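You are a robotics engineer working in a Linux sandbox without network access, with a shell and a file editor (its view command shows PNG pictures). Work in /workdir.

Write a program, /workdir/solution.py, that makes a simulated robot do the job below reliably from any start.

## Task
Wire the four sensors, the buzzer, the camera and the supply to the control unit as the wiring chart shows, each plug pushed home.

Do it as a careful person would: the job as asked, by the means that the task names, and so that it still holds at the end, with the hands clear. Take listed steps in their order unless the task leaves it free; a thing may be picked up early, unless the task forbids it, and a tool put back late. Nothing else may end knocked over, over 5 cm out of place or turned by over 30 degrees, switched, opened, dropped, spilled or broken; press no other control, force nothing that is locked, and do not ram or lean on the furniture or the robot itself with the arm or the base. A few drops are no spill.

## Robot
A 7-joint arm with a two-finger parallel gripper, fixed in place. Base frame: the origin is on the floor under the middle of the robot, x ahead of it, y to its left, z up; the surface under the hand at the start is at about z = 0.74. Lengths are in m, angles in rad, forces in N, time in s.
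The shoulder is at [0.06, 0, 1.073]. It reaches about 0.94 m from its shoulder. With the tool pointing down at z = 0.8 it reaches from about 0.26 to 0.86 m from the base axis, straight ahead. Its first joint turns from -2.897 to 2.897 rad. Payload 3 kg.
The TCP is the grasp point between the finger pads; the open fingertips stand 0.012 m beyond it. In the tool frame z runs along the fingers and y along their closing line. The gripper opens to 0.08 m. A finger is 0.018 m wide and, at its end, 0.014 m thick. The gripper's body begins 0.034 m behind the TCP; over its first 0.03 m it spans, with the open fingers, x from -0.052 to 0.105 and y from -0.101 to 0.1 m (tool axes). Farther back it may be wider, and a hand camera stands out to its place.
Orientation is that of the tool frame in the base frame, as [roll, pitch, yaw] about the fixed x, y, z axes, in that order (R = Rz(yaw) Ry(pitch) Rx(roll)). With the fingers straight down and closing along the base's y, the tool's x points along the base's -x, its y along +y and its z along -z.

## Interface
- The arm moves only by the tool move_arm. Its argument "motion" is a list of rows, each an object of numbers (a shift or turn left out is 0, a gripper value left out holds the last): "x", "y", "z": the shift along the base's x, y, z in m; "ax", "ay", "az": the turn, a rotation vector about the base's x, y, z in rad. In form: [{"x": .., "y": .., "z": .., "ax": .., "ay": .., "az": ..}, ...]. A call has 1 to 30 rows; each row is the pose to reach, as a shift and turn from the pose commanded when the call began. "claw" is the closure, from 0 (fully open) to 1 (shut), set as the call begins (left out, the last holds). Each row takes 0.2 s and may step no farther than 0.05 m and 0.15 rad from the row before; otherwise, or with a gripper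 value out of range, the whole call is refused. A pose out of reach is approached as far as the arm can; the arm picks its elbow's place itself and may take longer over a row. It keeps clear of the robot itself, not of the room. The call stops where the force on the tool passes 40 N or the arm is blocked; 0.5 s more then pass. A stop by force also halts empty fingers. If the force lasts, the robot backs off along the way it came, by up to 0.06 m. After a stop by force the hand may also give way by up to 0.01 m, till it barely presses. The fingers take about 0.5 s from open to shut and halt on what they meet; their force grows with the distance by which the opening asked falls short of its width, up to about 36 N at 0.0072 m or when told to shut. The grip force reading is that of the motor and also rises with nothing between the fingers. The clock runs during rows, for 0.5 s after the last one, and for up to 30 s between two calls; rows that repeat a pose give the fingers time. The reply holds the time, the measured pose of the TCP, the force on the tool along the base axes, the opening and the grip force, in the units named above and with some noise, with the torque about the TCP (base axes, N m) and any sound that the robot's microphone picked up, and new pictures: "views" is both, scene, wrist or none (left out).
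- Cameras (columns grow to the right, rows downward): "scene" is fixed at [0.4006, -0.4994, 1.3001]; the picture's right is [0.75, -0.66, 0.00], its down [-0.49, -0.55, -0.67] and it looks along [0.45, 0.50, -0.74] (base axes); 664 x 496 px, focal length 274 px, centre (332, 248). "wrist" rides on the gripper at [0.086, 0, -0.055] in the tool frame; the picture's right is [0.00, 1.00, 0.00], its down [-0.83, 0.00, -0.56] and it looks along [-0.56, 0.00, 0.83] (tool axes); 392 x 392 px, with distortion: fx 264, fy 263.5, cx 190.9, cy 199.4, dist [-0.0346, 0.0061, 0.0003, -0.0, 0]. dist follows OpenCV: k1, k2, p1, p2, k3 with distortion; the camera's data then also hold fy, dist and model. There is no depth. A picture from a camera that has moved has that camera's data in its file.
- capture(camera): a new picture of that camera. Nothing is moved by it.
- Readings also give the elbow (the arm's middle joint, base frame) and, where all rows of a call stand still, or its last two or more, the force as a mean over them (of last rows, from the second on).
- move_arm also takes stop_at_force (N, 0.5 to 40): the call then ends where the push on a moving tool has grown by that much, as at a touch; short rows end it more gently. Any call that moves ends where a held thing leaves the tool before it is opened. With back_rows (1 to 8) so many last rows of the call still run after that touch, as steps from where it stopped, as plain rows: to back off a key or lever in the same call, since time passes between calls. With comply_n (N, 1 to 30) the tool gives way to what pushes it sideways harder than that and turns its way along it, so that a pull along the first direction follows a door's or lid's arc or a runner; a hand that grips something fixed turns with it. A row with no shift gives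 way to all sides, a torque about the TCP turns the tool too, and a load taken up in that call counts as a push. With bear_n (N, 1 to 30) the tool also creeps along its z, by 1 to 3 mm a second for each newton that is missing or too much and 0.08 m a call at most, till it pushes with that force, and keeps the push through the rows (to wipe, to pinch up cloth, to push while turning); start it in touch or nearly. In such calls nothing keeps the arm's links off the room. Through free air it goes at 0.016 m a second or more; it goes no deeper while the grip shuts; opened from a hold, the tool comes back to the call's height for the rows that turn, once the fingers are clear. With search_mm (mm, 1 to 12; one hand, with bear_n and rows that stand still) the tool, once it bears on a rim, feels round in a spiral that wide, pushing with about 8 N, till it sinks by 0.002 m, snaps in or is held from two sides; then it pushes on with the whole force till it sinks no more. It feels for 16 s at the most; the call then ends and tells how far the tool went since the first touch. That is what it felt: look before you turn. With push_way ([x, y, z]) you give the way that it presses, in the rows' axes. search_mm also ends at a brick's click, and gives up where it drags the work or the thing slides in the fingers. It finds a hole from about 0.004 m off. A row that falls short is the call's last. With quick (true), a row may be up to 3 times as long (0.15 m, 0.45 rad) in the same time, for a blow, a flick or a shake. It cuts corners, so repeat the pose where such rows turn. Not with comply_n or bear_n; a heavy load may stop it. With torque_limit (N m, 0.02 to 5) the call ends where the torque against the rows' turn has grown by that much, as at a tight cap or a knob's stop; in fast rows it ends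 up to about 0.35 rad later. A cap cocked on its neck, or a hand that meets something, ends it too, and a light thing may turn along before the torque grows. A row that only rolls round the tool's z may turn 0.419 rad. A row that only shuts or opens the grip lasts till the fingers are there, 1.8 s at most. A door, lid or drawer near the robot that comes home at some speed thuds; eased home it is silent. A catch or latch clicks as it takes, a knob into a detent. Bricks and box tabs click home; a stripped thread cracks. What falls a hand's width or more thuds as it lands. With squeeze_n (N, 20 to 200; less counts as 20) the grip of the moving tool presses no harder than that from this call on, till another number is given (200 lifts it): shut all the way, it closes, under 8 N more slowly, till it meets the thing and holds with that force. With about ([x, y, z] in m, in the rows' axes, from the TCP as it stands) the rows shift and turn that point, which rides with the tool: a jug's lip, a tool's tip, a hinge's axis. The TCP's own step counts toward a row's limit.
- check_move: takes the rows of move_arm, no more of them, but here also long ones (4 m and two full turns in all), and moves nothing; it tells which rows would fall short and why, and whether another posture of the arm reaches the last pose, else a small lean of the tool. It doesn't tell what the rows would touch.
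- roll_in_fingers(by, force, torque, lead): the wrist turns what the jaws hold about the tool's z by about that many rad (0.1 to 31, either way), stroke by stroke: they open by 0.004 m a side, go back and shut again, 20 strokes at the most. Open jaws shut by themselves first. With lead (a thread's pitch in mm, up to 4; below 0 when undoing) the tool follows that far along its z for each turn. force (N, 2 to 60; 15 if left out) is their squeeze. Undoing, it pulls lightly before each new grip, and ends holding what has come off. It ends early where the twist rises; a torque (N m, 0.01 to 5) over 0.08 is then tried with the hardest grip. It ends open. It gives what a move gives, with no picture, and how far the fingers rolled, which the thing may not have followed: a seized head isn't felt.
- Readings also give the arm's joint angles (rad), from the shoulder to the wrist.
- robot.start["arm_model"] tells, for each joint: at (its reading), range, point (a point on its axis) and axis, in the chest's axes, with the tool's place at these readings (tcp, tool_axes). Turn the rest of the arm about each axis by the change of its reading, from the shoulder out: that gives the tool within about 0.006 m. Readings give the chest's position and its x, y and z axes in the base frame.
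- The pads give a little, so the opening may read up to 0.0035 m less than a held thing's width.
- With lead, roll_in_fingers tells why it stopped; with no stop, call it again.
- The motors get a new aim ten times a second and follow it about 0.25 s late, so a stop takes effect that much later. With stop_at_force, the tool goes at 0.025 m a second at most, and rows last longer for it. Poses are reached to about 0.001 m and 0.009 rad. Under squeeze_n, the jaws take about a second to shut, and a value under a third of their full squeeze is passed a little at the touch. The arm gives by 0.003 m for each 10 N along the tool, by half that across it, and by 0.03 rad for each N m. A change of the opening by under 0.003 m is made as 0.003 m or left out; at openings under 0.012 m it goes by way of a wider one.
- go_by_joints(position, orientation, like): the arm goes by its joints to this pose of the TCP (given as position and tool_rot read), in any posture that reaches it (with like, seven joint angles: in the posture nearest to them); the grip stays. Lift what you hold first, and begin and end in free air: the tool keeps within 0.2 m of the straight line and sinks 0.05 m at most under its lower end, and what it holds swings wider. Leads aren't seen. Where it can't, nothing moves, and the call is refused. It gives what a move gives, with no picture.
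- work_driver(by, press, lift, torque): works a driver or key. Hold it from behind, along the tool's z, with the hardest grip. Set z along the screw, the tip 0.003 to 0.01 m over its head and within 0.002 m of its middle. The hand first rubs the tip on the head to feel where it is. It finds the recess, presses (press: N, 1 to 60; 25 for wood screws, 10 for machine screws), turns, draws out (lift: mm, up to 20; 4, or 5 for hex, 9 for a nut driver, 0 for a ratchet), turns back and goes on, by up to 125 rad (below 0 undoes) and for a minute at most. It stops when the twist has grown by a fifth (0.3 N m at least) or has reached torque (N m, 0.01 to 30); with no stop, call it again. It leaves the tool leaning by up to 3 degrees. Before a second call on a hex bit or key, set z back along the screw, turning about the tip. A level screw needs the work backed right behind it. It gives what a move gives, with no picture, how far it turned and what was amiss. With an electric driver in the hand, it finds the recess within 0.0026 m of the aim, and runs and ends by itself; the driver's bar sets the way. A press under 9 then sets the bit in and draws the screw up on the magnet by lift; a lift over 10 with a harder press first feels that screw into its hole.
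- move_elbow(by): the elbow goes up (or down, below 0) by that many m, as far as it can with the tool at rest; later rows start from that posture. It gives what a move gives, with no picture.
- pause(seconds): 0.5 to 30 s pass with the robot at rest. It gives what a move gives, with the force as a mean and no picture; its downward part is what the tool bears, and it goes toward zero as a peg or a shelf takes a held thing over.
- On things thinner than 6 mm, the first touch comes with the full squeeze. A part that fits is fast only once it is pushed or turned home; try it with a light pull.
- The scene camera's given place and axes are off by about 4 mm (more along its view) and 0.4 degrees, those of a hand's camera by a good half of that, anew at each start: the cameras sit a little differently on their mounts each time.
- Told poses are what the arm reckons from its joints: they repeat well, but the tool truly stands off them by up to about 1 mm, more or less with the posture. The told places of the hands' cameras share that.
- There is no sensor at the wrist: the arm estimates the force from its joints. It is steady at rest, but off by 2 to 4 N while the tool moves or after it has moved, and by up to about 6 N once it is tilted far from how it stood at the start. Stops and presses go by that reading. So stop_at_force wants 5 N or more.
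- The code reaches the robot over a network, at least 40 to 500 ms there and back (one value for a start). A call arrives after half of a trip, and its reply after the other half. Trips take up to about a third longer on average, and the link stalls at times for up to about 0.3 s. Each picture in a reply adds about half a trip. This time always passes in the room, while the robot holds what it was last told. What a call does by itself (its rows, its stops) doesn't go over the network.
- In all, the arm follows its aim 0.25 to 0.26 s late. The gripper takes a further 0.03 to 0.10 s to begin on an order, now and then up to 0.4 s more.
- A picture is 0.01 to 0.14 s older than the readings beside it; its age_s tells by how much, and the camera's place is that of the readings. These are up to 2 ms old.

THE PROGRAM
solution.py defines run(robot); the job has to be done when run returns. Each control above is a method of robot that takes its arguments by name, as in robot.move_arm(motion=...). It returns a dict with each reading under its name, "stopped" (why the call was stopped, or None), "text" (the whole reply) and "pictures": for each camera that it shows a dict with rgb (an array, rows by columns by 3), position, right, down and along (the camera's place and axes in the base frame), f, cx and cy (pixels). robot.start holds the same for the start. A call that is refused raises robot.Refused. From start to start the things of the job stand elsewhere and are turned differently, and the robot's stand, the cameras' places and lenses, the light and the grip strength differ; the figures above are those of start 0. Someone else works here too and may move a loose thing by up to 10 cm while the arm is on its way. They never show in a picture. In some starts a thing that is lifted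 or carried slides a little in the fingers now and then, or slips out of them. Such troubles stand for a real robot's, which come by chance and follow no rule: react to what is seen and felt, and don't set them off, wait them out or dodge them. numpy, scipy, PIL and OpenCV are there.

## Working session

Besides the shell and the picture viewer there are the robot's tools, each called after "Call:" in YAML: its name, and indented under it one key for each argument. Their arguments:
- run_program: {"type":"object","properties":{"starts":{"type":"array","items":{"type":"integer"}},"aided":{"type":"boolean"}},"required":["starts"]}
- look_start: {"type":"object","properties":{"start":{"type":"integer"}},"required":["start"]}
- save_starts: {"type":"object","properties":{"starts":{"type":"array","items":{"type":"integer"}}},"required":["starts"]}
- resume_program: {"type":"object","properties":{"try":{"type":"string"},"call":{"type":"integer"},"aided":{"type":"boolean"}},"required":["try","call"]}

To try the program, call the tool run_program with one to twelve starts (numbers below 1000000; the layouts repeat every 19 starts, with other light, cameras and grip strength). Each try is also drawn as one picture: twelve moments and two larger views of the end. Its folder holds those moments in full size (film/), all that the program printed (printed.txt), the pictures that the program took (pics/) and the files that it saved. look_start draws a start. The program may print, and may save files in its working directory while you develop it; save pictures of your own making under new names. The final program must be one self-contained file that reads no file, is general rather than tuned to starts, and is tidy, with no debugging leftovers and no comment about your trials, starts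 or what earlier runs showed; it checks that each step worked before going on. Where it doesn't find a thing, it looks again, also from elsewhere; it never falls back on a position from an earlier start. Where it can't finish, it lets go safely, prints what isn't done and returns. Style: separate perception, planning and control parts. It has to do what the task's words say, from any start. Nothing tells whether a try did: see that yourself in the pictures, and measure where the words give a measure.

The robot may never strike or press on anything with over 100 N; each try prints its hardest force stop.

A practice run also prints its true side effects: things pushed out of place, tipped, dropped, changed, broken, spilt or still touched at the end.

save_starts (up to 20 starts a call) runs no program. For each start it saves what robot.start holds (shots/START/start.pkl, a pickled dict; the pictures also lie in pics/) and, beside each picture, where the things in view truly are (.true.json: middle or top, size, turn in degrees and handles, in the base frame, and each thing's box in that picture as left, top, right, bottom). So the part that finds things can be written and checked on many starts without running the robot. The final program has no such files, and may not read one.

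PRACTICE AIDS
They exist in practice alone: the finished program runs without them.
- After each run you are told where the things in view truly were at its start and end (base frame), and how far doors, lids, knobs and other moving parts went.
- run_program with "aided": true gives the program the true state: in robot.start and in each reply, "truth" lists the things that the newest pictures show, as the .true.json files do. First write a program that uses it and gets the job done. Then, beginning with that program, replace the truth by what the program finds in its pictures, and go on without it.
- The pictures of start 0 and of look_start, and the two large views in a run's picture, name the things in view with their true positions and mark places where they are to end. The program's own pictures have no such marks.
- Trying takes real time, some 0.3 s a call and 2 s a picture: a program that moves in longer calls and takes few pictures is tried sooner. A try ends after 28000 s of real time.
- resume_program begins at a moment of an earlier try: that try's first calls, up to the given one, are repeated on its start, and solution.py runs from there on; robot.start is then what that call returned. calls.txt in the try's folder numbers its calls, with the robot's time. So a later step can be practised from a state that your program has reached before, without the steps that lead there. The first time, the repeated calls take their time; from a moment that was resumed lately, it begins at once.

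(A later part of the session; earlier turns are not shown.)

View /workdir/tmp/a.png

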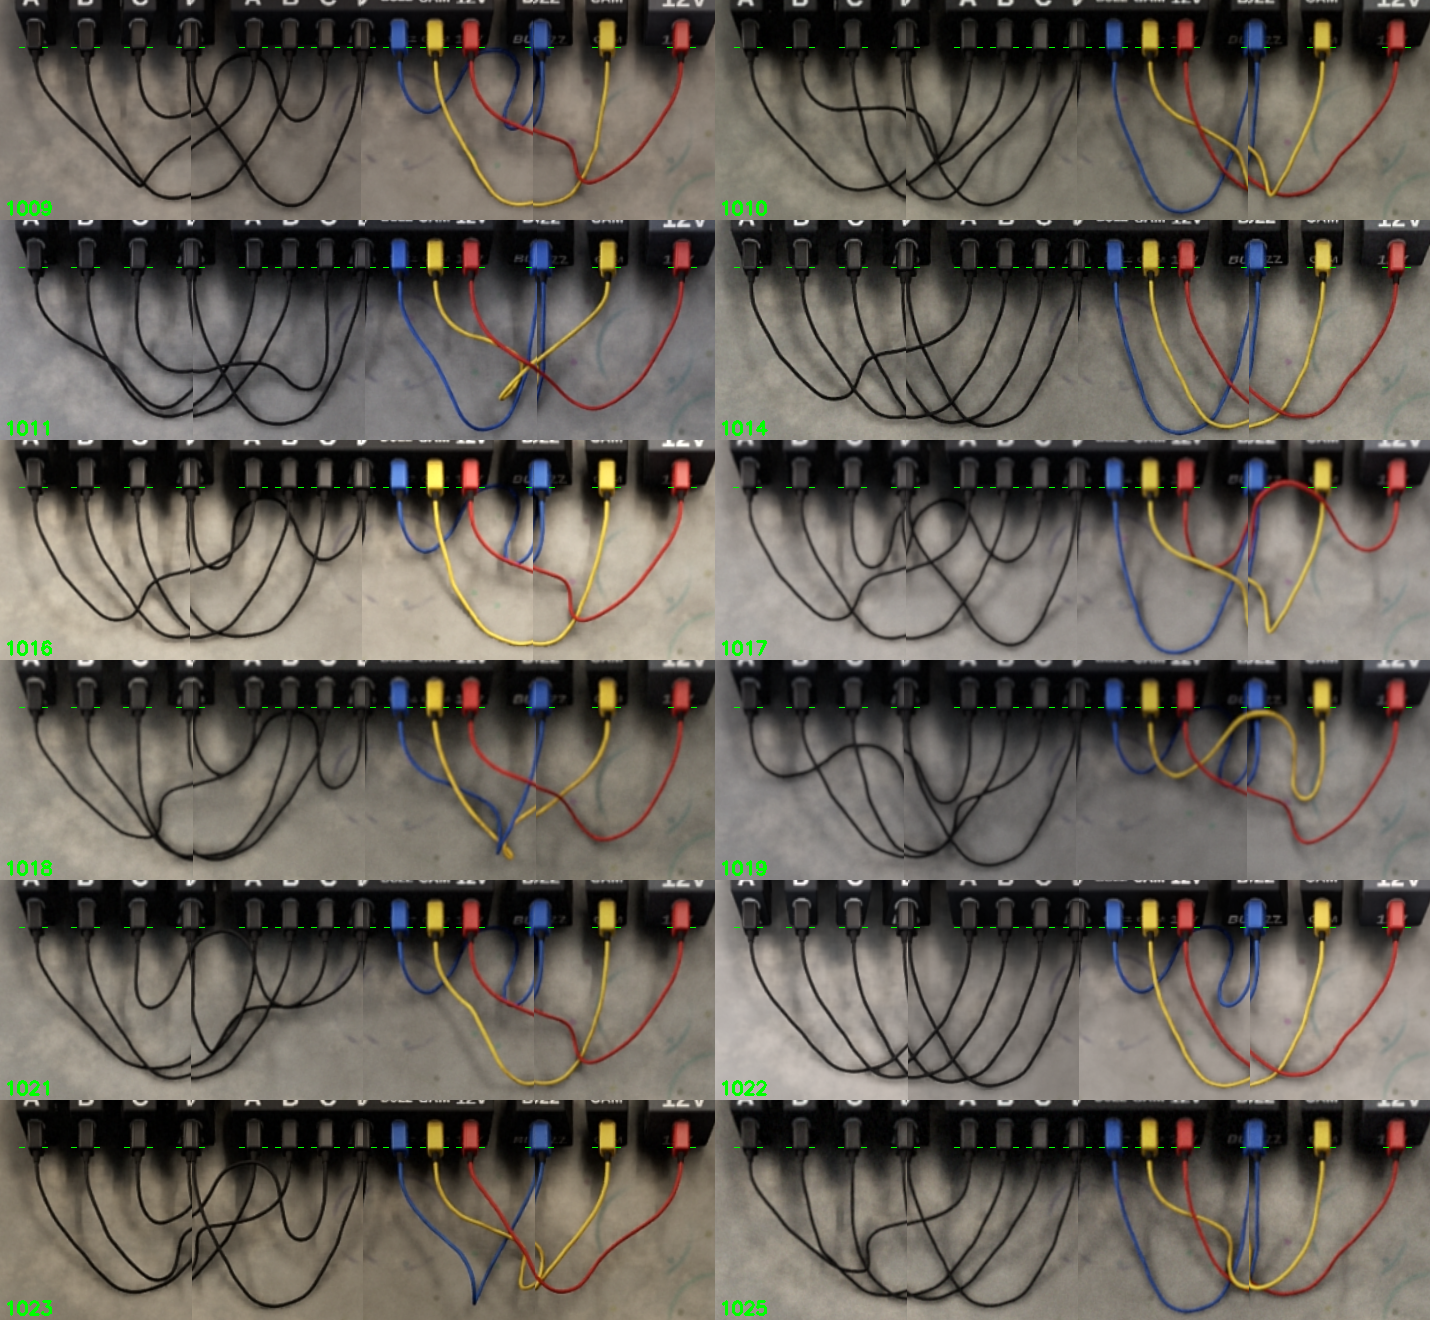

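Call:
run_program:
  starts: [2014,2015,2019,2020,2022,2027,2031,314159,777777,55555,908070,123456]
  aided: false

```text
start 2014: the program ran to its end; ended at 1413 s after 623 calls; force stops 0; side effects: none; picture: runs/024_start2014/film.png
truly, at the start (base frame, m): black lead middle [0.422, 0.221, 0.743]; black plug middle [0.538, 0.25, 0.748], turned -88.0 degrees; black plug middle [0.54, 0.2, 0.748], turned -88.0 degrees; black lead middle [0.457, 0.141, 0.743]; black plug middle [0.576, 0.144, 0.748], turned -101.0 degrees; black plug middle [0.567, 0.095, 0.748], turned -101.0 degrees; black lead middle [0.516, -0.063, 0.745]; black plug middle [0.632, -0.064, 0.748], turned -102.0 degrees; black plug middle [0.629, -0.101, 0.748], turned -95.0 degrees; black lead middle [0.512, -0.265, 0.743]; black plug middle [0.619, -0.238, 0.748], turned -73.0 degrees; black plug middle [0.634, -0.285, 0.748], turned -73.0 degrees; blue lead middle [0.429, -0.31, 0.743]; blue plug middle [0.546, -0.333, 0.748], turned -113.0 degrees; blue plug middle [0.526, -0.379, 0.748], turned -113.0 degrees; yellow lead middle [0.527, -0.019, 0.743]
truly, at the end (base frame, m): black lead middle [0.594, 0.171, 0.755]; black plug middle [0.695, 0.285, 0.774], turned -89.0 degrees; black plug middle [0.695, 0.054, 0.774], turned -91.0 degrees; black lead middle [0.591, 0.082, 0.753]; black plug middle [0.695, -0.022, 0.774], turned -90.0 degrees; black plug middle [0.695, 0.175, 0.774], turned 168.0 degrees; black lead middle [0.606, 0.05, 0.757]; black plug middle [0.694, -0.06, 0.774], turned -90.0 degrees; black plug middle [0.695, 0.12, 0.774], turned -90.0 degrees; black lead middle [0.592, 0.13, 0.755]; black plug middle [0.695, 0.23, 0.774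], turned -89.0 degrees; black plug middle [0.694, 0.016, 0.774], turned -91.0 degrees; blue lead middle [0.585, -0.172, 0.752]; blue plug middle [0.694, -0.098, 0.774], turned -90.0 degrees; blue plug middle [0.694, -0.247, 0.774], turned -90.0 degrees; yellow lead middle [0.599, -0.242, 0.769]
All fourteen plugs are home.

start 2015: the program ran to its end; ended at 1542 s after 658 calls; force stops 0; side effects: none; picture: runs/024_start2015/film.png
truly, at the start (base frame, m): black lead middle [0.208, 0.637, 0.743]; black plug middle [0.294, 0.719, 0.748], turned -58.0 degrees; black plug middle [0.32, 0.677, 0.748], turned -58.0 degrees; black lead middle [0.199, 0.531, 0.744]; black plug middle [0.307, 0.582, 0.748], turned -77.0 degrees; black plug middle [0.318, 0.533, 0.748], turned -76.0 degrees; black lead middle [0.421, 0.379, 0.743]; black plug middle [0.459, 0.495, 0.748], turned -28.0 degrees; black plug middle [0.499, 0.465, 0.748], turned -33.0 degrees; black lead middle [0.54, 0.217, 0.743]; black plug middle [0.595, 0.322, 0.748], turned -40.0 degrees; black plug middle [0.634, 0.29, 0.748], turned -40.0 degrees; blue lead middle [0.648, 0.119, 0.743]; blue plug middle [0.687, 0.232, 0.748], turned -31.0 degrees; blue plug middle [0.73, 0.206, 0.748], turned -31.0 degrees; yellow lead middle [0.322, 0.524, 0.743]
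truly, at the end (base frame, m): black lead middle [0.302, 0.609, 0.755]; black plug middle [0.29, 0.763, 0.774], turned -44.0 degrees; black lead middle [0.332, 0.576, 0.753]; black plug middle [0.329, 0.724, 0.774], turned -44.0 degrees; black lead middle [0.382, 0.579, 0.759]; black plug middle [0.507, 0.546, 0.774], turned -45.0 degrees; black plug middle [0.367, 0.686, 0.774], turned -45.0 degrees; black lead middle [0.402, 0.503, 0.761]; black plug middle [0.534, 0.519, 0.774], turned 135.0 degrees; black plug middle [0.406, 0.647, 0.774], turned -45.0 degrees
All fourteen plugs are home.

start 2019: the program ran to its end; ended at 1549 s after 624 calls; force stops 0; side effects: none; picture: runs/024_start2019/film.png
truly, at the start (base frame, m): black lead middle [0.145, 0.557, 0.743]; black plug middle [0.219, 0.65, 0.748], turned -51.0 degrees; black plug middle [0.251, 0.612, 0.748], turned -51.0 degrees; black lead middle [0.217, 0.372, 0.743]; black plug middle [0.271, 0.478, 0.748], turned -39.0 degrees; black plug middle [0.31, 0.447, 0.748], turned -39.0 degrees; black lead middle [0.357, 0.338, 0.743]; black plug middle [0.424, 0.436, 0.748], turned -46.0 degrees; black plug middle [0.459, 0.4, 0.748], turned -46.0 degrees; black lead middle [0.571, 0.17, 0.743]; black plug middle [0.563, 0.289, 0.748], turned -8.0 degrees; black plug middle [0.612, 0.282, 0.748], turned -8.0 degrees; blue lead middle [0.615, 0.072, 0.743]; blue plug middle [0.63, 0.191, 0.748], turned -16.0 degrees; blue plug middle [0.676, 0.174, 0.748], turned -20.0 degrees; yellow lead middle [0.272, 0.422, 0.744]
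truly, at the end (base frame, m): black lead middle [0.265, 0.575, 0.754]; black plug middle [0.254, 0.728, 0.774], turned -44.0 degrees; black plug middle [0.418, 0.565, 0.774], turned -45.0 degrees; black lead middle [0.295, 0.54, 0.755]; black plug middle [0.293, 0.689, 0.774], turned -44.0 degrees; black lead middle [0.358, 0.472, 0.755]; black plug middle [0.371, 0.611, 0.774], turned -45.0 degrees; black plug middle [0.498, 0.484, 0.774], turned -45.0 degrees; black lead middle [0.323, 0.522, 0.77]; black plug middle [0.332, 0.65, 0.775], turned 135.0 degrees; blue lead middle [0.561, 0.367, 0.753]; blue plug middle [0.63, 0.352, 0.775], turned -45.0 degrees; yellow lead middle [0.563, 0.288, 0.77]; yellow plug middle [0.68, 0.302, 0.774], turned 135.0 degrees; yellow plug middle [0.552, 0.43, 0.774], turned -44.0 degrees; red lead middle [0.59, 0.259, 0.765]
All fourteen plugs are home.

start 2020: the program ran to its end; ended at 1586 s after 702 calls; force stops 0; side effects: none; picture: runs/024_start2020/film.png
truly, at the start (base frame, m): black lead middle [0.492, 0.24, 0.743]; black plug middle [0.61, 0.251, 0.748], turned -97.0 degrees; black plug middle [0.604, 0.201, 0.748], turned -97.0 degrees; black lead middle [0.484, 0.157, 0.743]; black plug middle [0.603, 0.152, 0.748], turned -104.0 degrees; black plug middle [0.591, 0.104, 0.748], turned -104.0 degrees; black lead middle [0.491, -0.041, 0.749]; black plug middle [0.61, -0.03, 0.748], turned -100.0 degrees; black plug middle [0.601, -0.079, 0.748], turned -100.0 degrees; black lead middle [0.397, -0.239, 0.744]; black plug middle [0.516, -0.235, 0.748], turned -101.0 degrees; black plug middle [0.507, -0.284, 0.748], turned -100.0 degrees; blue lead middle [0.41, -0.349, 0.743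]; blue plug middle [0.529, -0.339, 0.748], turned -97.0 degrees; blue plug middle [0.523, -0.389, 0.748], turned -97.0 degrees; yellow lead middle [0.412, -0.017, 0.743]
truly, at the end (base frame, m): black lead middle [0.559, 0.182, 0.768]; black plug middle [0.645, 0.054, 0.774], turned -90.0 degrees; black plug middle [0.645, 0.285, 0.774], turned 90.0 degrees; black lead middle [0.576, 0.086, 0.757]; black plug middle [0.645, -0.022, 0.774], turned -90.0 degrees; black plug middle [0.645, 0.175, 0.774], turned -90.0 degrees; black lead middle [0.541, 0.047, 0.763]; black plug middle [0.644, -0.06, 0.774], turned -90.0 degrees; black plug middle [0.645, 0.12, 0.775], turned 160.0 degrees; black lead middle [0.542, 0.122, 0.754]; black plug middle [0.645, 0.23, 0.774], turned -90.0 degrees; black plug middle [0.645, 0.016, 0.774], turned -91.0 degrees; blue lead middle [0.534, -0.173, 0.753]; blue plug middle [0.645, -0.098, 0.774], turned -90.0 degrees; blue plug middle [0.645, -0.247, 0.774], turned -90.0 degrees; yellow lead middle [0.537, -0.231, 0.755]
All fourteen plugs are home.

start 2022: the program ran to its end; ended at 1527 s after 628 calls; force stops 1, the hardest at 41 N; side effects: none; picture: runs/024_start2022/film.png
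truly, at the start (base frame, m): black lead middle [0.15, 0.681, 0.743]; black plug middle [0.231, 0.771, 0.748], turned -53.0 degrees; black plug middle [0.257, 0.729, 0.748], turned -55.0 degrees; black lead middle [0.175, 0.6, 0.744]; black plug middle [0.28, 0.656, 0.748], turned -75.0 degrees; black plug middle [0.293, 0.608, 0.748], turned -77.0 degrees; black lead middle [0.368, 0.469, 0.743]; black plug middle [0.448, 0.557, 0.748], turned -53.0 degrees; black plug middle [0.477, 0.516, 0.748], turned -54.0 degrees; black lead middle [0.543, 0.306, 0.743]; black plug middle [0.591, 0.415, 0.748], turned -36.0 degrees; black plug middle [0.632, 0.385, 0.748], turned -36.0 degrees; blue lead middle [0.529, 0.183, 0.743]; blue plug middle [0.584, 0.288, 0.748], turned -40.0 degrees; blue plug middle [0.623, 0.256, 0.748], turned -40.0 degrees; yellow lead middle [0.293, 0.435, 0.744]
truly, at the end (base frame, m): black lead middle [0.265, 0.645, 0.756]; black plug middle [0.254, 0.799, 0.774], turned -45.0 degrees; black plug middle [0.417, 0.636, 0.774], turned -46.0 degrees; black lead middle [0.322, 0.585, 0.759]; black plug middle [0.471, 0.582, 0.774], turned -46.0 degrees; black plug middle [0.332, 0.721, 0.774], turned 135.0 degrees; black lead middle [0.358, 0.542, 0.756]; black plug middle [0.371, 0.682, 0.774], turned -45.0 degrees; black plug middle [0.498, 0.555, 0.775], turned -45.0 degrees; black lead middle [0.293, 0.619, 0.761]; black plug middle [0.444, 0.609, 0.774], turned -45.0 degrees; black plug middle [0.293, 0.76, 0.774], turned 135.0 degrees; blue lead middle [0.51, 0.402, 0.761]; blue plug middle [0.63, 0.423, 0.774], turned 134.0 degrees; blue plug middle [0.525, 0.528, 0.774], turned -44.0 degrees; yellow lead middle [0.549, 0.354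, 0.765]
All fourteen plugs are home.

start 2027: the program ran to its end; ended at 1599 s after 626 calls; force stops 0; side effects: none; picture: runs/024_start2027/film.png
truly, at the start (base frame, m): black lead middle [0.264, 0.497, 0.743]; black plug middle [0.261, 0.616, 0.748], turned -11.0 degrees; black plug middle [0.311, 0.606, 0.748], turned -11.0 degrees; black lead middle [0.303, 0.315, 0.744]; black plug middle [0.362, 0.419, 0.748], turned -42.0 degrees; black plug middle [0.399, 0.385, 0.748], turned -42.0 degrees; black lead middle [0.448, 0.307, 0.743]; black plug middle [0.506, 0.411, 0.748], turned -42.0 degrees; black plug middle [0.544, 0.377, 0.748], turned -42.0 degrees; black lead middle [0.531, 0.107, 0.743]; black plug middle [0.595, 0.207, 0.748], turned -44.0 degrees; black plug middle [0.63, 0.172, 0.748], turned -45.0 degrees; blue lead middle [0.635, 0.125, 0.743]; blue plug middle [0.722, 0.211, 0.748], turned -72.0 degrees; blue plug middle [0.737, 0.163, 0.748], turned -72.0 degrees; yellow lead middle [0.361, 0.422, 0.743]
truly, at the end (base frame, m): black lead middle [0.336, 0.503, 0.755]; black plug middle [0.325, 0.657, 0.774], turned -44.0 degrees; black plug middle [0.488, 0.494, 0.774], turned -46.0 degrees; black lead middle [0.366, 0.485, 0.77]; black plug middle [0.515, 0.467, 0.774], turned -46.0 degrees; black plug middle [0.364, 0.618, 0.775], turned 135.0 degrees; black lead middle [0.413, 0.433, 0.769]; black plug middle [0.542, 0.44, 0.774], turned 135.0 degrees; black plug middle [0.403, 0.579, 0.774], turned -45.0 degrees; black lead middle [0.429, 0.4, 0.756]; black plug middle [0.442, 0.541, 0.774], turned -45.0 degrees; black plug middle [0.569, 0.413, 0.774], turned -45.0 degrees; blue lead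 middle [0.588, 0.243, 0.754]; blue plug middle [0.596, 0.386, 0.774], turned -44.0 degrees; blue plug middle [0.7, 0.281, 0.774], turned -45.0 degrees; yellow lead middle [0.634, 0.216, 0.769]
All fourteen plugs are home.

start 2031: the program ran to its end; ended at 1621 s after 650 calls; force stops 0; side effects: none; picture: runs/024_start2031/film.png
truly, at the start (base frame, m): black lead middle [0.094, 0.605, 0.743]; black plug middle [0.182, 0.685, 0.748], turned -60.0 degrees; black plug middle [0.207, 0.641, 0.748], turned -60.0 degrees; black lead middle [0.264, 0.574, 0.744]; black plug middle [0.298, 0.688, 0.748], turned -29.0 degrees; black plug middle [0.342, 0.664, 0.748], turned -29.0 degrees; black lead middle [0.344, 0.49, 0.744]; black plug middle [0.451, 0.542, 0.748], turned -76.0 degrees; black plug middle [0.464, 0.494, 0.748], turned -76.0 degrees; black lead middle [0.489, 0.277, 0.743]; black plug middle [0.566, 0.368, 0.748], turned -52.0 degrees; black plug middle [0.596, 0.328, 0.748], turned -52.0 degrees; blue lead middle [0.606, 0.207, 0.743]; blue plug middle [0.674, 0.305, 0.748], turned -47.0 degrees; blue plug middle [0.708, 0.268, 0.748], turned -47.0 degrees; yellow lead middle [0.259, 0.514, 0.744]
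truly, at the end (base frame, m): black lead middle [0.266, 0.657, 0.769]; black plug middle [0.417, 0.635, 0.774], turned -46.0 degrees; black plug middle [0.254, 0.799, 0.774], turned 135.0 degrees; black lead middle [0.296, 0.611, 0.753]; black plug middle [0.293, 0.759, 0.774], turned -44.0 degrees; black plug middle [0.444, 0.609, 0.774], turned -45.0 degrees; black lead middle [0.326, 0.577, 0.755]; black plug middle [0.332, 0.721, 0.774], turned -44.0 degrees; black plug middle [0.47, 0.582, 0.774], turned -47.0 degrees; black lead middle [0.358, 0.541, 0.757]; black plug middle [0.371, 0.682, 0.774], turned -45.0 degrees; black plug middle [0.497, 0.554, 0.775], turned -46.0 degrees; blue lead middle [0.499, 0.397, 0.754]; blue plug middle [0.525, 0.528, 0.774], turned -44.0 degrees; blue plug middle [0.63, 0.423, 0.774], turned -46.0 degrees; yellow lead middle [0.587, 0.384, 0.766]
All fourteen plugs are home.

start 314159: the program ran to its end; ended at 1522 s after 689 calls; force stops 0; side effects: none; picture: runs/024_start314159/film.png
truly, at the start (base frame, m): black lead middle [0.264, 0.497, 0.743]; black plug middle [0.261, 0.616, 0.748], turned -11.0 degrees; black plug middle [0.311, 0.606, 0.748], turned -11.0 degrees; black lead middle [0.303, 0.315, 0.744]; black plug middle [0.362, 0.419, 0.748], turned -42.0 degrees; black plug middle [0.399, 0.385, 0.748], turned -42.0 degrees; black lead middle [0.448, 0.307, 0.743]; black plug middle [0.506, 0.411, 0.748], turned -42.0 degrees; black plug middle [0.544, 0.377, 0.748], turned -42.0 degrees; black lead middle [0.531, 0.107, 0.743]; black plug middle [0.595, 0.207, 0.748], turned -44.0 degrees; black plug middle [0.63, 0.172, 0.748], turned -45.0 degrees; blue lead middle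 [0.635, 0.125, 0.743]; blue plug middle [0.722, 0.211, 0.748], turned -72.0 degrees; blue plug middle [0.737, 0.163, 0.748], turned -72.0 degrees; yellow lead middle [0.361, 0.422, 0.743]
truly, at the end (base frame, m): black lead middle [0.376, 0.538, 0.763]; black plug middle [0.488, 0.494, 0.774], turned -45.0 degrees; black plug middle [0.325, 0.657, 0.774], turned -45.0 degrees; black lead middle [0.367, 0.485, 0.767]; black plug middle [0.515, 0.467, 0.774], turned -45.0 degrees; black plug middle [0.364, 0.618, 0.774], turned 136.0 degrees; black lead middle [0.438, 0.456, 0.765]; black plug middle [0.542, 0.44, 0.775], turned -45.0 degrees; black plug middle [0.403, 0.58, 0.774], turned -45.0 degrees; black lead middle [0.429, 0.4, 0.756]; black plug middle [0.442, 0.541, 0.774], turned -45.0 degrees; black plug middle [0.569, 0.413, 0.774], turned -45.0 degrees
All fourteen plugs are home.

start 777777: the program ran to its end; ended at 1663 s after 678 calls; force stops 0; side effects: none; picture: runs/024_start777777/film.png
truly, at the start (base frame, m): black lead middle [0.144, 0.553, 0.744]; black plug middle [0.138, 0.673, 0.748], turned -10.0 degrees; black plug middle [0.187, 0.663, 0.748], turned -12.0 degrees; black lead middle [0.187, 0.483, 0.744]; black plug middle [0.221, 0.598, 0.748], turned -30.0 degrees; black plug middle [0.263, 0.573, 0.748], turned -31.0 degrees; black lead middle [0.387, 0.384, 0.744]; black plug middle [0.422, 0.5, 0.748], turned -29.0 degrees; black plug middle [0.463, 0.472, 0.748], turned -30.0 degrees; black lead middle [0.419, 0.224, 0.745]; black plug middle [0.506, 0.3, 0.748], turned -65.0 degrees; black plug middle [0.535, 0.26, 0.748], turned -62.0 degrees; blue lead middle [0.549, 0.116, 0.743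]; blue plug middle [0.596, 0.225, 0.748], turned -36.0 degrees; blue plug middle [0.637, 0.195, 0.748], turned -36.0 degrees; yellow lead middle [0.297, 0.448, 0.743]
truly, at the end (base frame, m): black lead middle [0.26, 0.576, 0.762]; black plug middle [0.409, 0.573, 0.774], turned 135.0 degrees; black plug middle [0.258, 0.724, 0.774], turned 136.0 degrees; black lead middle [0.268, 0.64, 0.751]; black plug middle [0.382, 0.6, 0.774], turned -45.0 degrees; black plug middle [0.219, 0.763, 0.774], turned -45.0 degrees; black lead middle [0.295, 0.565, 0.758]; black plug middle [0.436, 0.546, 0.774], turned -45.0 degrees; black plug middle [0.297, 0.686, 0.775], turned -45.0 degrees; black lead middle [0.324, 0.506, 0.755]; black plug middle [0.335, 0.647, 0.775], turned -45.0 degrees; black plug middle [0.463, 0.52, 0.774], turned -45.0 degrees; blue lead middle [0.464, 0.362, 0.752]; blue plug middle [0.49, 0.492, 0.774], turned -44.0 degrees; blue plug middle [0.595, 0.387, 0.774], turned -46.0 degrees; yellow lead middle [0.525, 0.322, 0.769]
All fourteen plugs are home.

start 55555: the program ran to its end; ended at 1706 s after 736 calls; force stops 0; side effects: none; picture: runs/024_start55555/film.png
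truly, at the start (base frame, m): black lead middle [0.446, 0.318, 0.743]; black plug middle [0.562, 0.346, 0.748], turned -88.0 degrees; black plug middle [0.563, 0.296, 0.748], turned -88.0 degrees; black lead middle [0.422, 0.139, 0.743]; black plug middle [0.522, 0.204, 0.748], turned -69.0 degrees; black plug middle [0.54, 0.158, 0.748], turned -69.0 degrees; black lead middle [0.484, 0.033, 0.743]; black plug middle [0.603, 0.025, 0.748], turned -106.0 degrees; black plug middle [0.59, -0.023, 0.748], turned -106.0 degrees; black lead middle [0.437, -0.192, 0.744]; black plug middle [0.557, -0.178, 0.748], turned -95.0 degrees; black plug middle [0.548, -0.227, 0.748], turned -96.0 degrees; blue lead middle [0.437, -0.275, 0.744]; blue plug middle [0.55, -0.31, 0.748], turned -118.0 degrees; blue plug middle [0.527, -0.355, 0.748], turned -119.0 degrees; yellow lead middle [0.501, 0.118, 0.749]
truly, at the end (base frame, m): black lead middle [0.588, 0.093, 0.766]; black plug middle [0.645, -0.01, 0.774], turned -90.0 degrees; black plug middle [0.645, 0.17, 0.774], turned -90.0 degrees; black lead middle [0.552, 0.208, 0.754]; black plug middle [0.645, 0.104, 0.774], turned 90.0 degrees; black plug middle [0.645, 0.335, 0.774], turned -89.0 degrees; black lead middle [0.538, 0.126, 0.755]; black plug middle [0.645, 0.225, 0.774], turned -89.0 degrees; black plug middle [0.645, 0.028, 0.774], turned -91.0 degrees; black lead middle [0.541, 0.175, 0.757]; black plug middle [0.645, 0.28, 0.774], turned -90.0 degrees; black plug middle [0.644, 0.066, 0.774], turned -90.0 degrees; blue lead middle [0.534, -0.122, 0.753]; blue plug middle [0.645, -0.048, 0.774], turned -90.0 degrees; blue plug middle [0.644, -0.197, 0.774], turned -90.0 degrees; yellow lead middle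 [0.545, -0.193, 0.761]
All fourteen plugs are home.

start 908070: the program ran to its end; ended at 1634 s after 628 calls; force stops 0; side effects: none; picture: runs/024_start908070/film.png
truly, at the start (base frame, m): black lead middle [0.142, 0.55, 0.743]; black plug middle [0.227, 0.634, 0.748], turned -57.0 degrees; black plug middle [0.254, 0.592, 0.748], turned -57.0 degrees; black lead middle [0.226, 0.384, 0.743]; black plug middle [0.258, 0.499, 0.748], turned -28.0 degrees; black plug middle [0.302, 0.476, 0.748], turned -28.0 degrees; black lead middle [0.43, 0.254, 0.743]; black plug middle [0.432, 0.368, 0.748], turned -18.0 degrees; black plug middle [0.484, 0.366, 0.748], turned -14.0 degrees; black lead middle [0.497, 0.084, 0.746]; black plug middle [0.534, 0.201, 0.748], turned -30.0 degrees; black plug middle [0.582, 0.165, 0.748], turned -33.0 degrees; blue lead middle [0.532, 0.085, 0.744]; blue plug middle [0.631, 0.149, 0.748], turned -71.0 degrees; blue plug middle [0.651, 0.101, 0.748], turned -65.0 degrees; yellow lead middle [0.313, 0.328, 0.743]
truly, at the end (base frame, m): black lead middle [0.269, 0.501, 0.757]; black plug middle [0.254, 0.657, 0.774], turned -44.0 degrees; black plug middle [0.418, 0.494, 0.774], turned -45.0 degrees; black lead middle [0.325, 0.443, 0.756]; black plug middle [0.471, 0.44, 0.774], turned -45.0 degrees; black plug middle [0.332, 0.579, 0.774], turned 135.0 degrees; black lead middle [0.321, 0.475, 0.77]; black plug middle [0.445, 0.467, 0.774], turned 135.0 degrees; black plug middle [0.293, 0.619, 0.774], turned -45.0 degrees; black lead middle [0.356, 0.403, 0.759]; black plug middle [0.371, 0.541, 0.774], turned -45.0 degrees; black plug middle [0.498, 0.413, 0.774], turned -45.0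 degrees; blue lead middle [0.5, 0.256, 0.755]; blue plug middle [0.525, 0.387, 0.774], turned -33.0 degrees; blue plug middle [0.63, 0.281, 0.774], turned -45.0 degrees; yellow lead middle [0.559, 0.216, 0.768]
All fourteen plugs are home.

start 123456: the program ran to its end; ended at 1452 s after 653 calls; force stops 0; side effects: none; picture: runs/024_start123456/film.png
truly, at the start (base frame, m): black lead middle [0.264, 0.497, 0.743]; black lead middle [0.303, 0.315, 0.744]; black plug middle [0.362, 0.419, 0.748], turned -42.0 degrees; black plug middle [0.399, 0.385, 0.748], turned -42.0 degrees; black lead middle [0.448, 0.307, 0.743]; black plug middle [0.506, 0.411, 0.748], turned -42.0 degrees; black plug middle [0.544, 0.377, 0.748], turned -42.0 degrees; black lead middle [0.531, 0.107, 0.743]; black plug middle [0.595, 0.207, 0.748], turned -44.0 degrees; black plug middle [0.63, 0.172, 0.748], turned -45.0 degrees; blue lead middle [0.635, 0.125, 0.743]; blue plug middle [0.722, 0.211, 0.748], turned -72.0 degrees; blue plug middle [0.737, 0.163, 0.748], turned -72.0 degrees; yellow lead middle [0.361, 0.422, 0.743]; yellow plug middle [0.45, 0.502, 0.748], turned -60.0 degrees; yellow plug middle [0.475, 0.458, 0.748], turned -60.0 degrees
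truly, at the end (base frame, m): black lead middle [0.334, 0.508, 0.759]; black plug middle [0.324, 0.657, 0.774], turned 135.0 degrees; black lead middle [0.368, 0.486, 0.772]; black plug middle [0.364, 0.618, 0.774], turned 135.0 degrees; black lead middle [0.412, 0.434, 0.768]; black plug middle [0.542, 0.44, 0.775], turned 135.0 degrees; black plug middle [0.403, 0.58, 0.774], turned -45.0 degrees; black lead middle [0.431, 0.399, 0.756]; black plug middle [0.442, 0.541, 0.774], turned -45.0 degrees; black plug middle [0.569, 0.413, 0.774], turned -46.0 degrees; blue lead middle [0.584, 0.246, 0.753]; blue plug middle [0.596, 0.386, 0.774], turned -45.0 degrees; yellow lead middle [0.604, 0.229, 0.756]; red lead middle [0.654, 0.183, 0.76]
All fourteen plugs are home.
```

```bash
cd /workdir; md5sum solution.py runs/024_start2022/solution.py; python3 dev/endview.py 024; ls runs/024_start2022; grep -v "move_arm$\|check_move$" runs/024_start2022/calls.txt | head
```

```text
9832d2ebdc6ed686c5e775d4545a4bd3  solution.py
9832d2ebdc6ed686c5e775d4545a4bd3  runs/024_start2022/solution.py
calls.txt
film
film.png
pics
printed.txt
solution.py
132 294.6 s go_by_joints
204 475.8 s go_by_joints
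231 535.4 s go_by_joints
276 651.0 s go_by_joints
303 709.4 s go_by_joints
421 1003.5 s go_by_joints
531 1300.5 s go_by_joints
```

View /workdir/tmp/a.png

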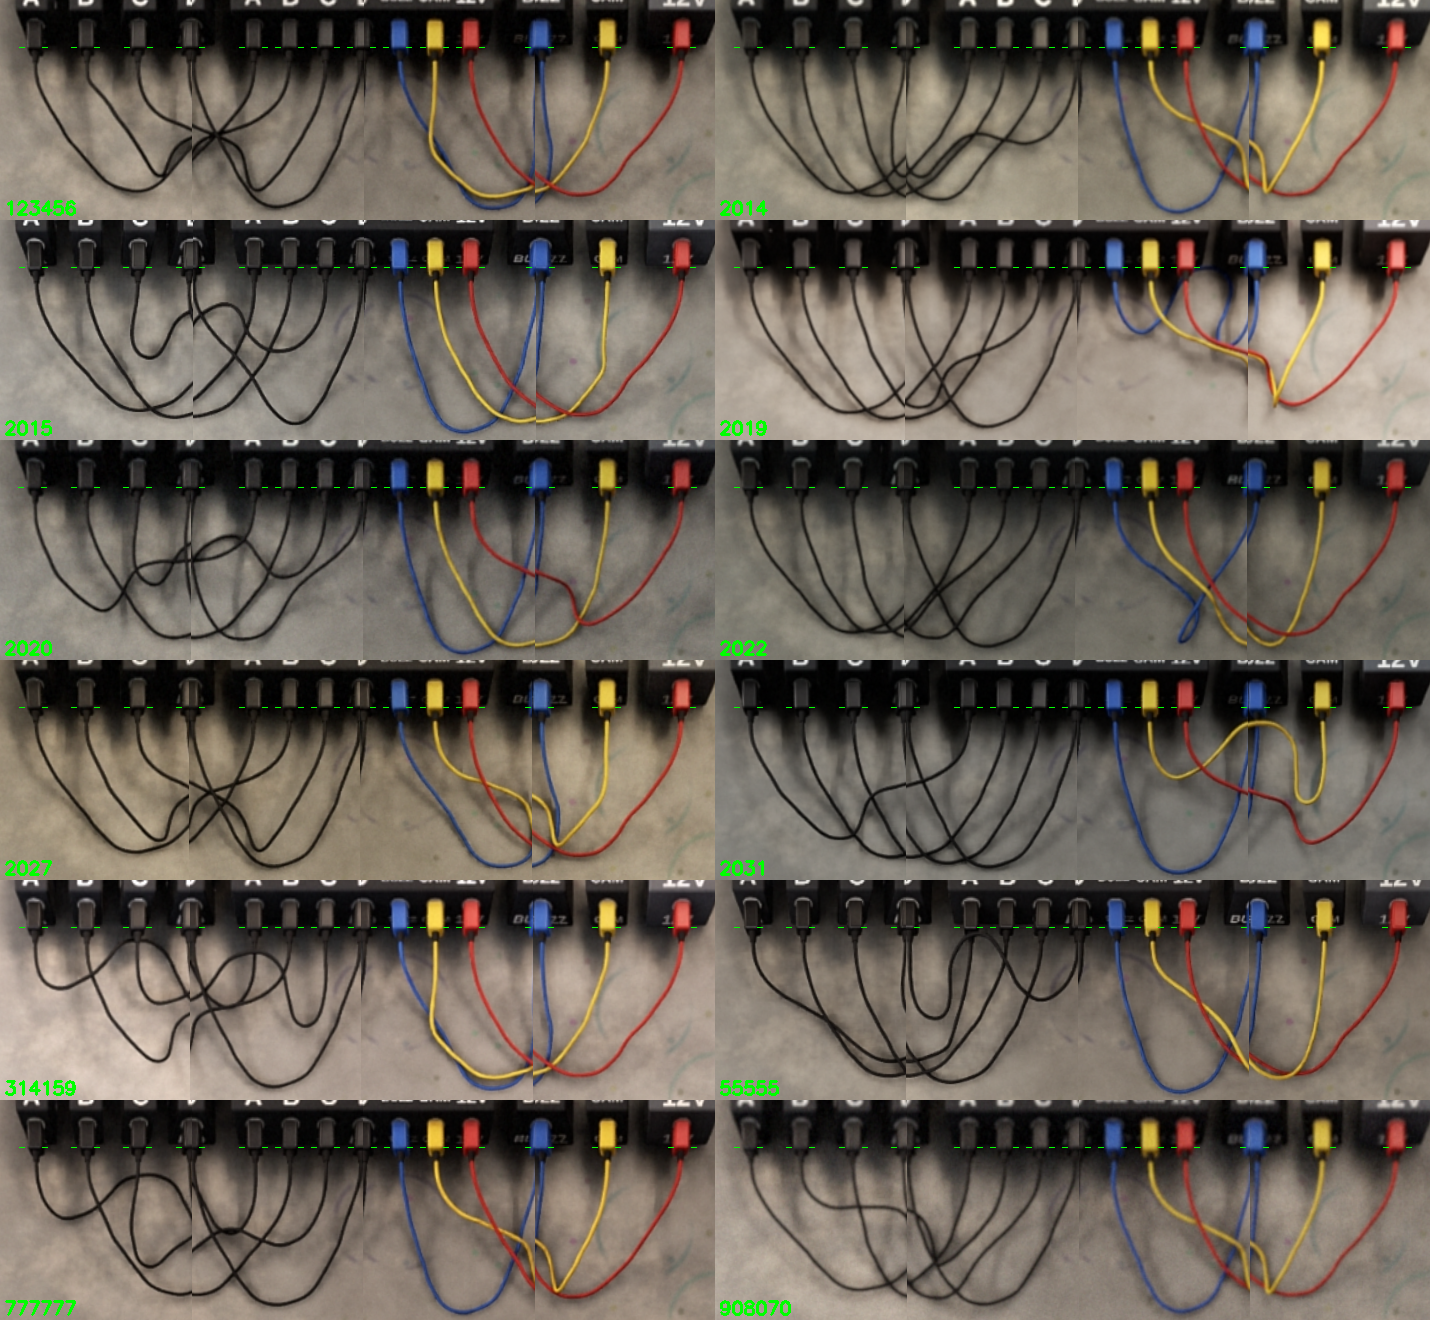

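```bash
cd /workdir && md5sum solution.py && wc -l solution.py && python3 -c "import ast;ast.parse(open('solution.py').read());print('parses')" && grep -nE "open\(|truth|pickle|imwrite|imread|np\.load|np\.save" solution.py; sed -n 1,30p solution.py
```

```text
9832d2ebdc6ed686c5e775d4545a4bd3  solution.py
1658 solution.py
parses
"""Wire a parking aid: seven leads, fourteen plugs, each pushed home.

Perception finds the row of sockets, the plugs and the run of the cords in the
pictures of the hand camera. Planning chooses the next lead, its plug and the
grip: the sensors first, then the buzzer, the camera and last the supply.
Control moves the arm and checks each step by sight, feel and sound.
"""
import functools
import itertools
import re
from dataclasses import dataclass, field, replace

import cv2
import numpy as np
from scipy import ndimage, optimize
from scipy.spatial.transform import Rotation

# ---------------------------------------------------------------------------
# The job and the shapes of its parts (m)
# ---------------------------------------------------------------------------

# The sockets as they stand in their row, with their spacing to the left of its middle.
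SOCKETS = {
    'sensor A': 0.345, 'sensor B': 0.290, 'sensor C': 0.235, 'sensor D': 0.180,
    'unit A': 0.114, 'unit B': 0.076, 'unit C': 0.038, 'unit D': 0.0,
    'unit BUZZ': -0.038, 'unit CAM': -0.076, 'unit 12V': -0.114,
    'buzzer': -0.187, 'camera': -0.257, 'supply': -0.336,
}
# The wiring chart in the order of the work: the colour of the lead, its left socket and its right socket.
CHART = [
```

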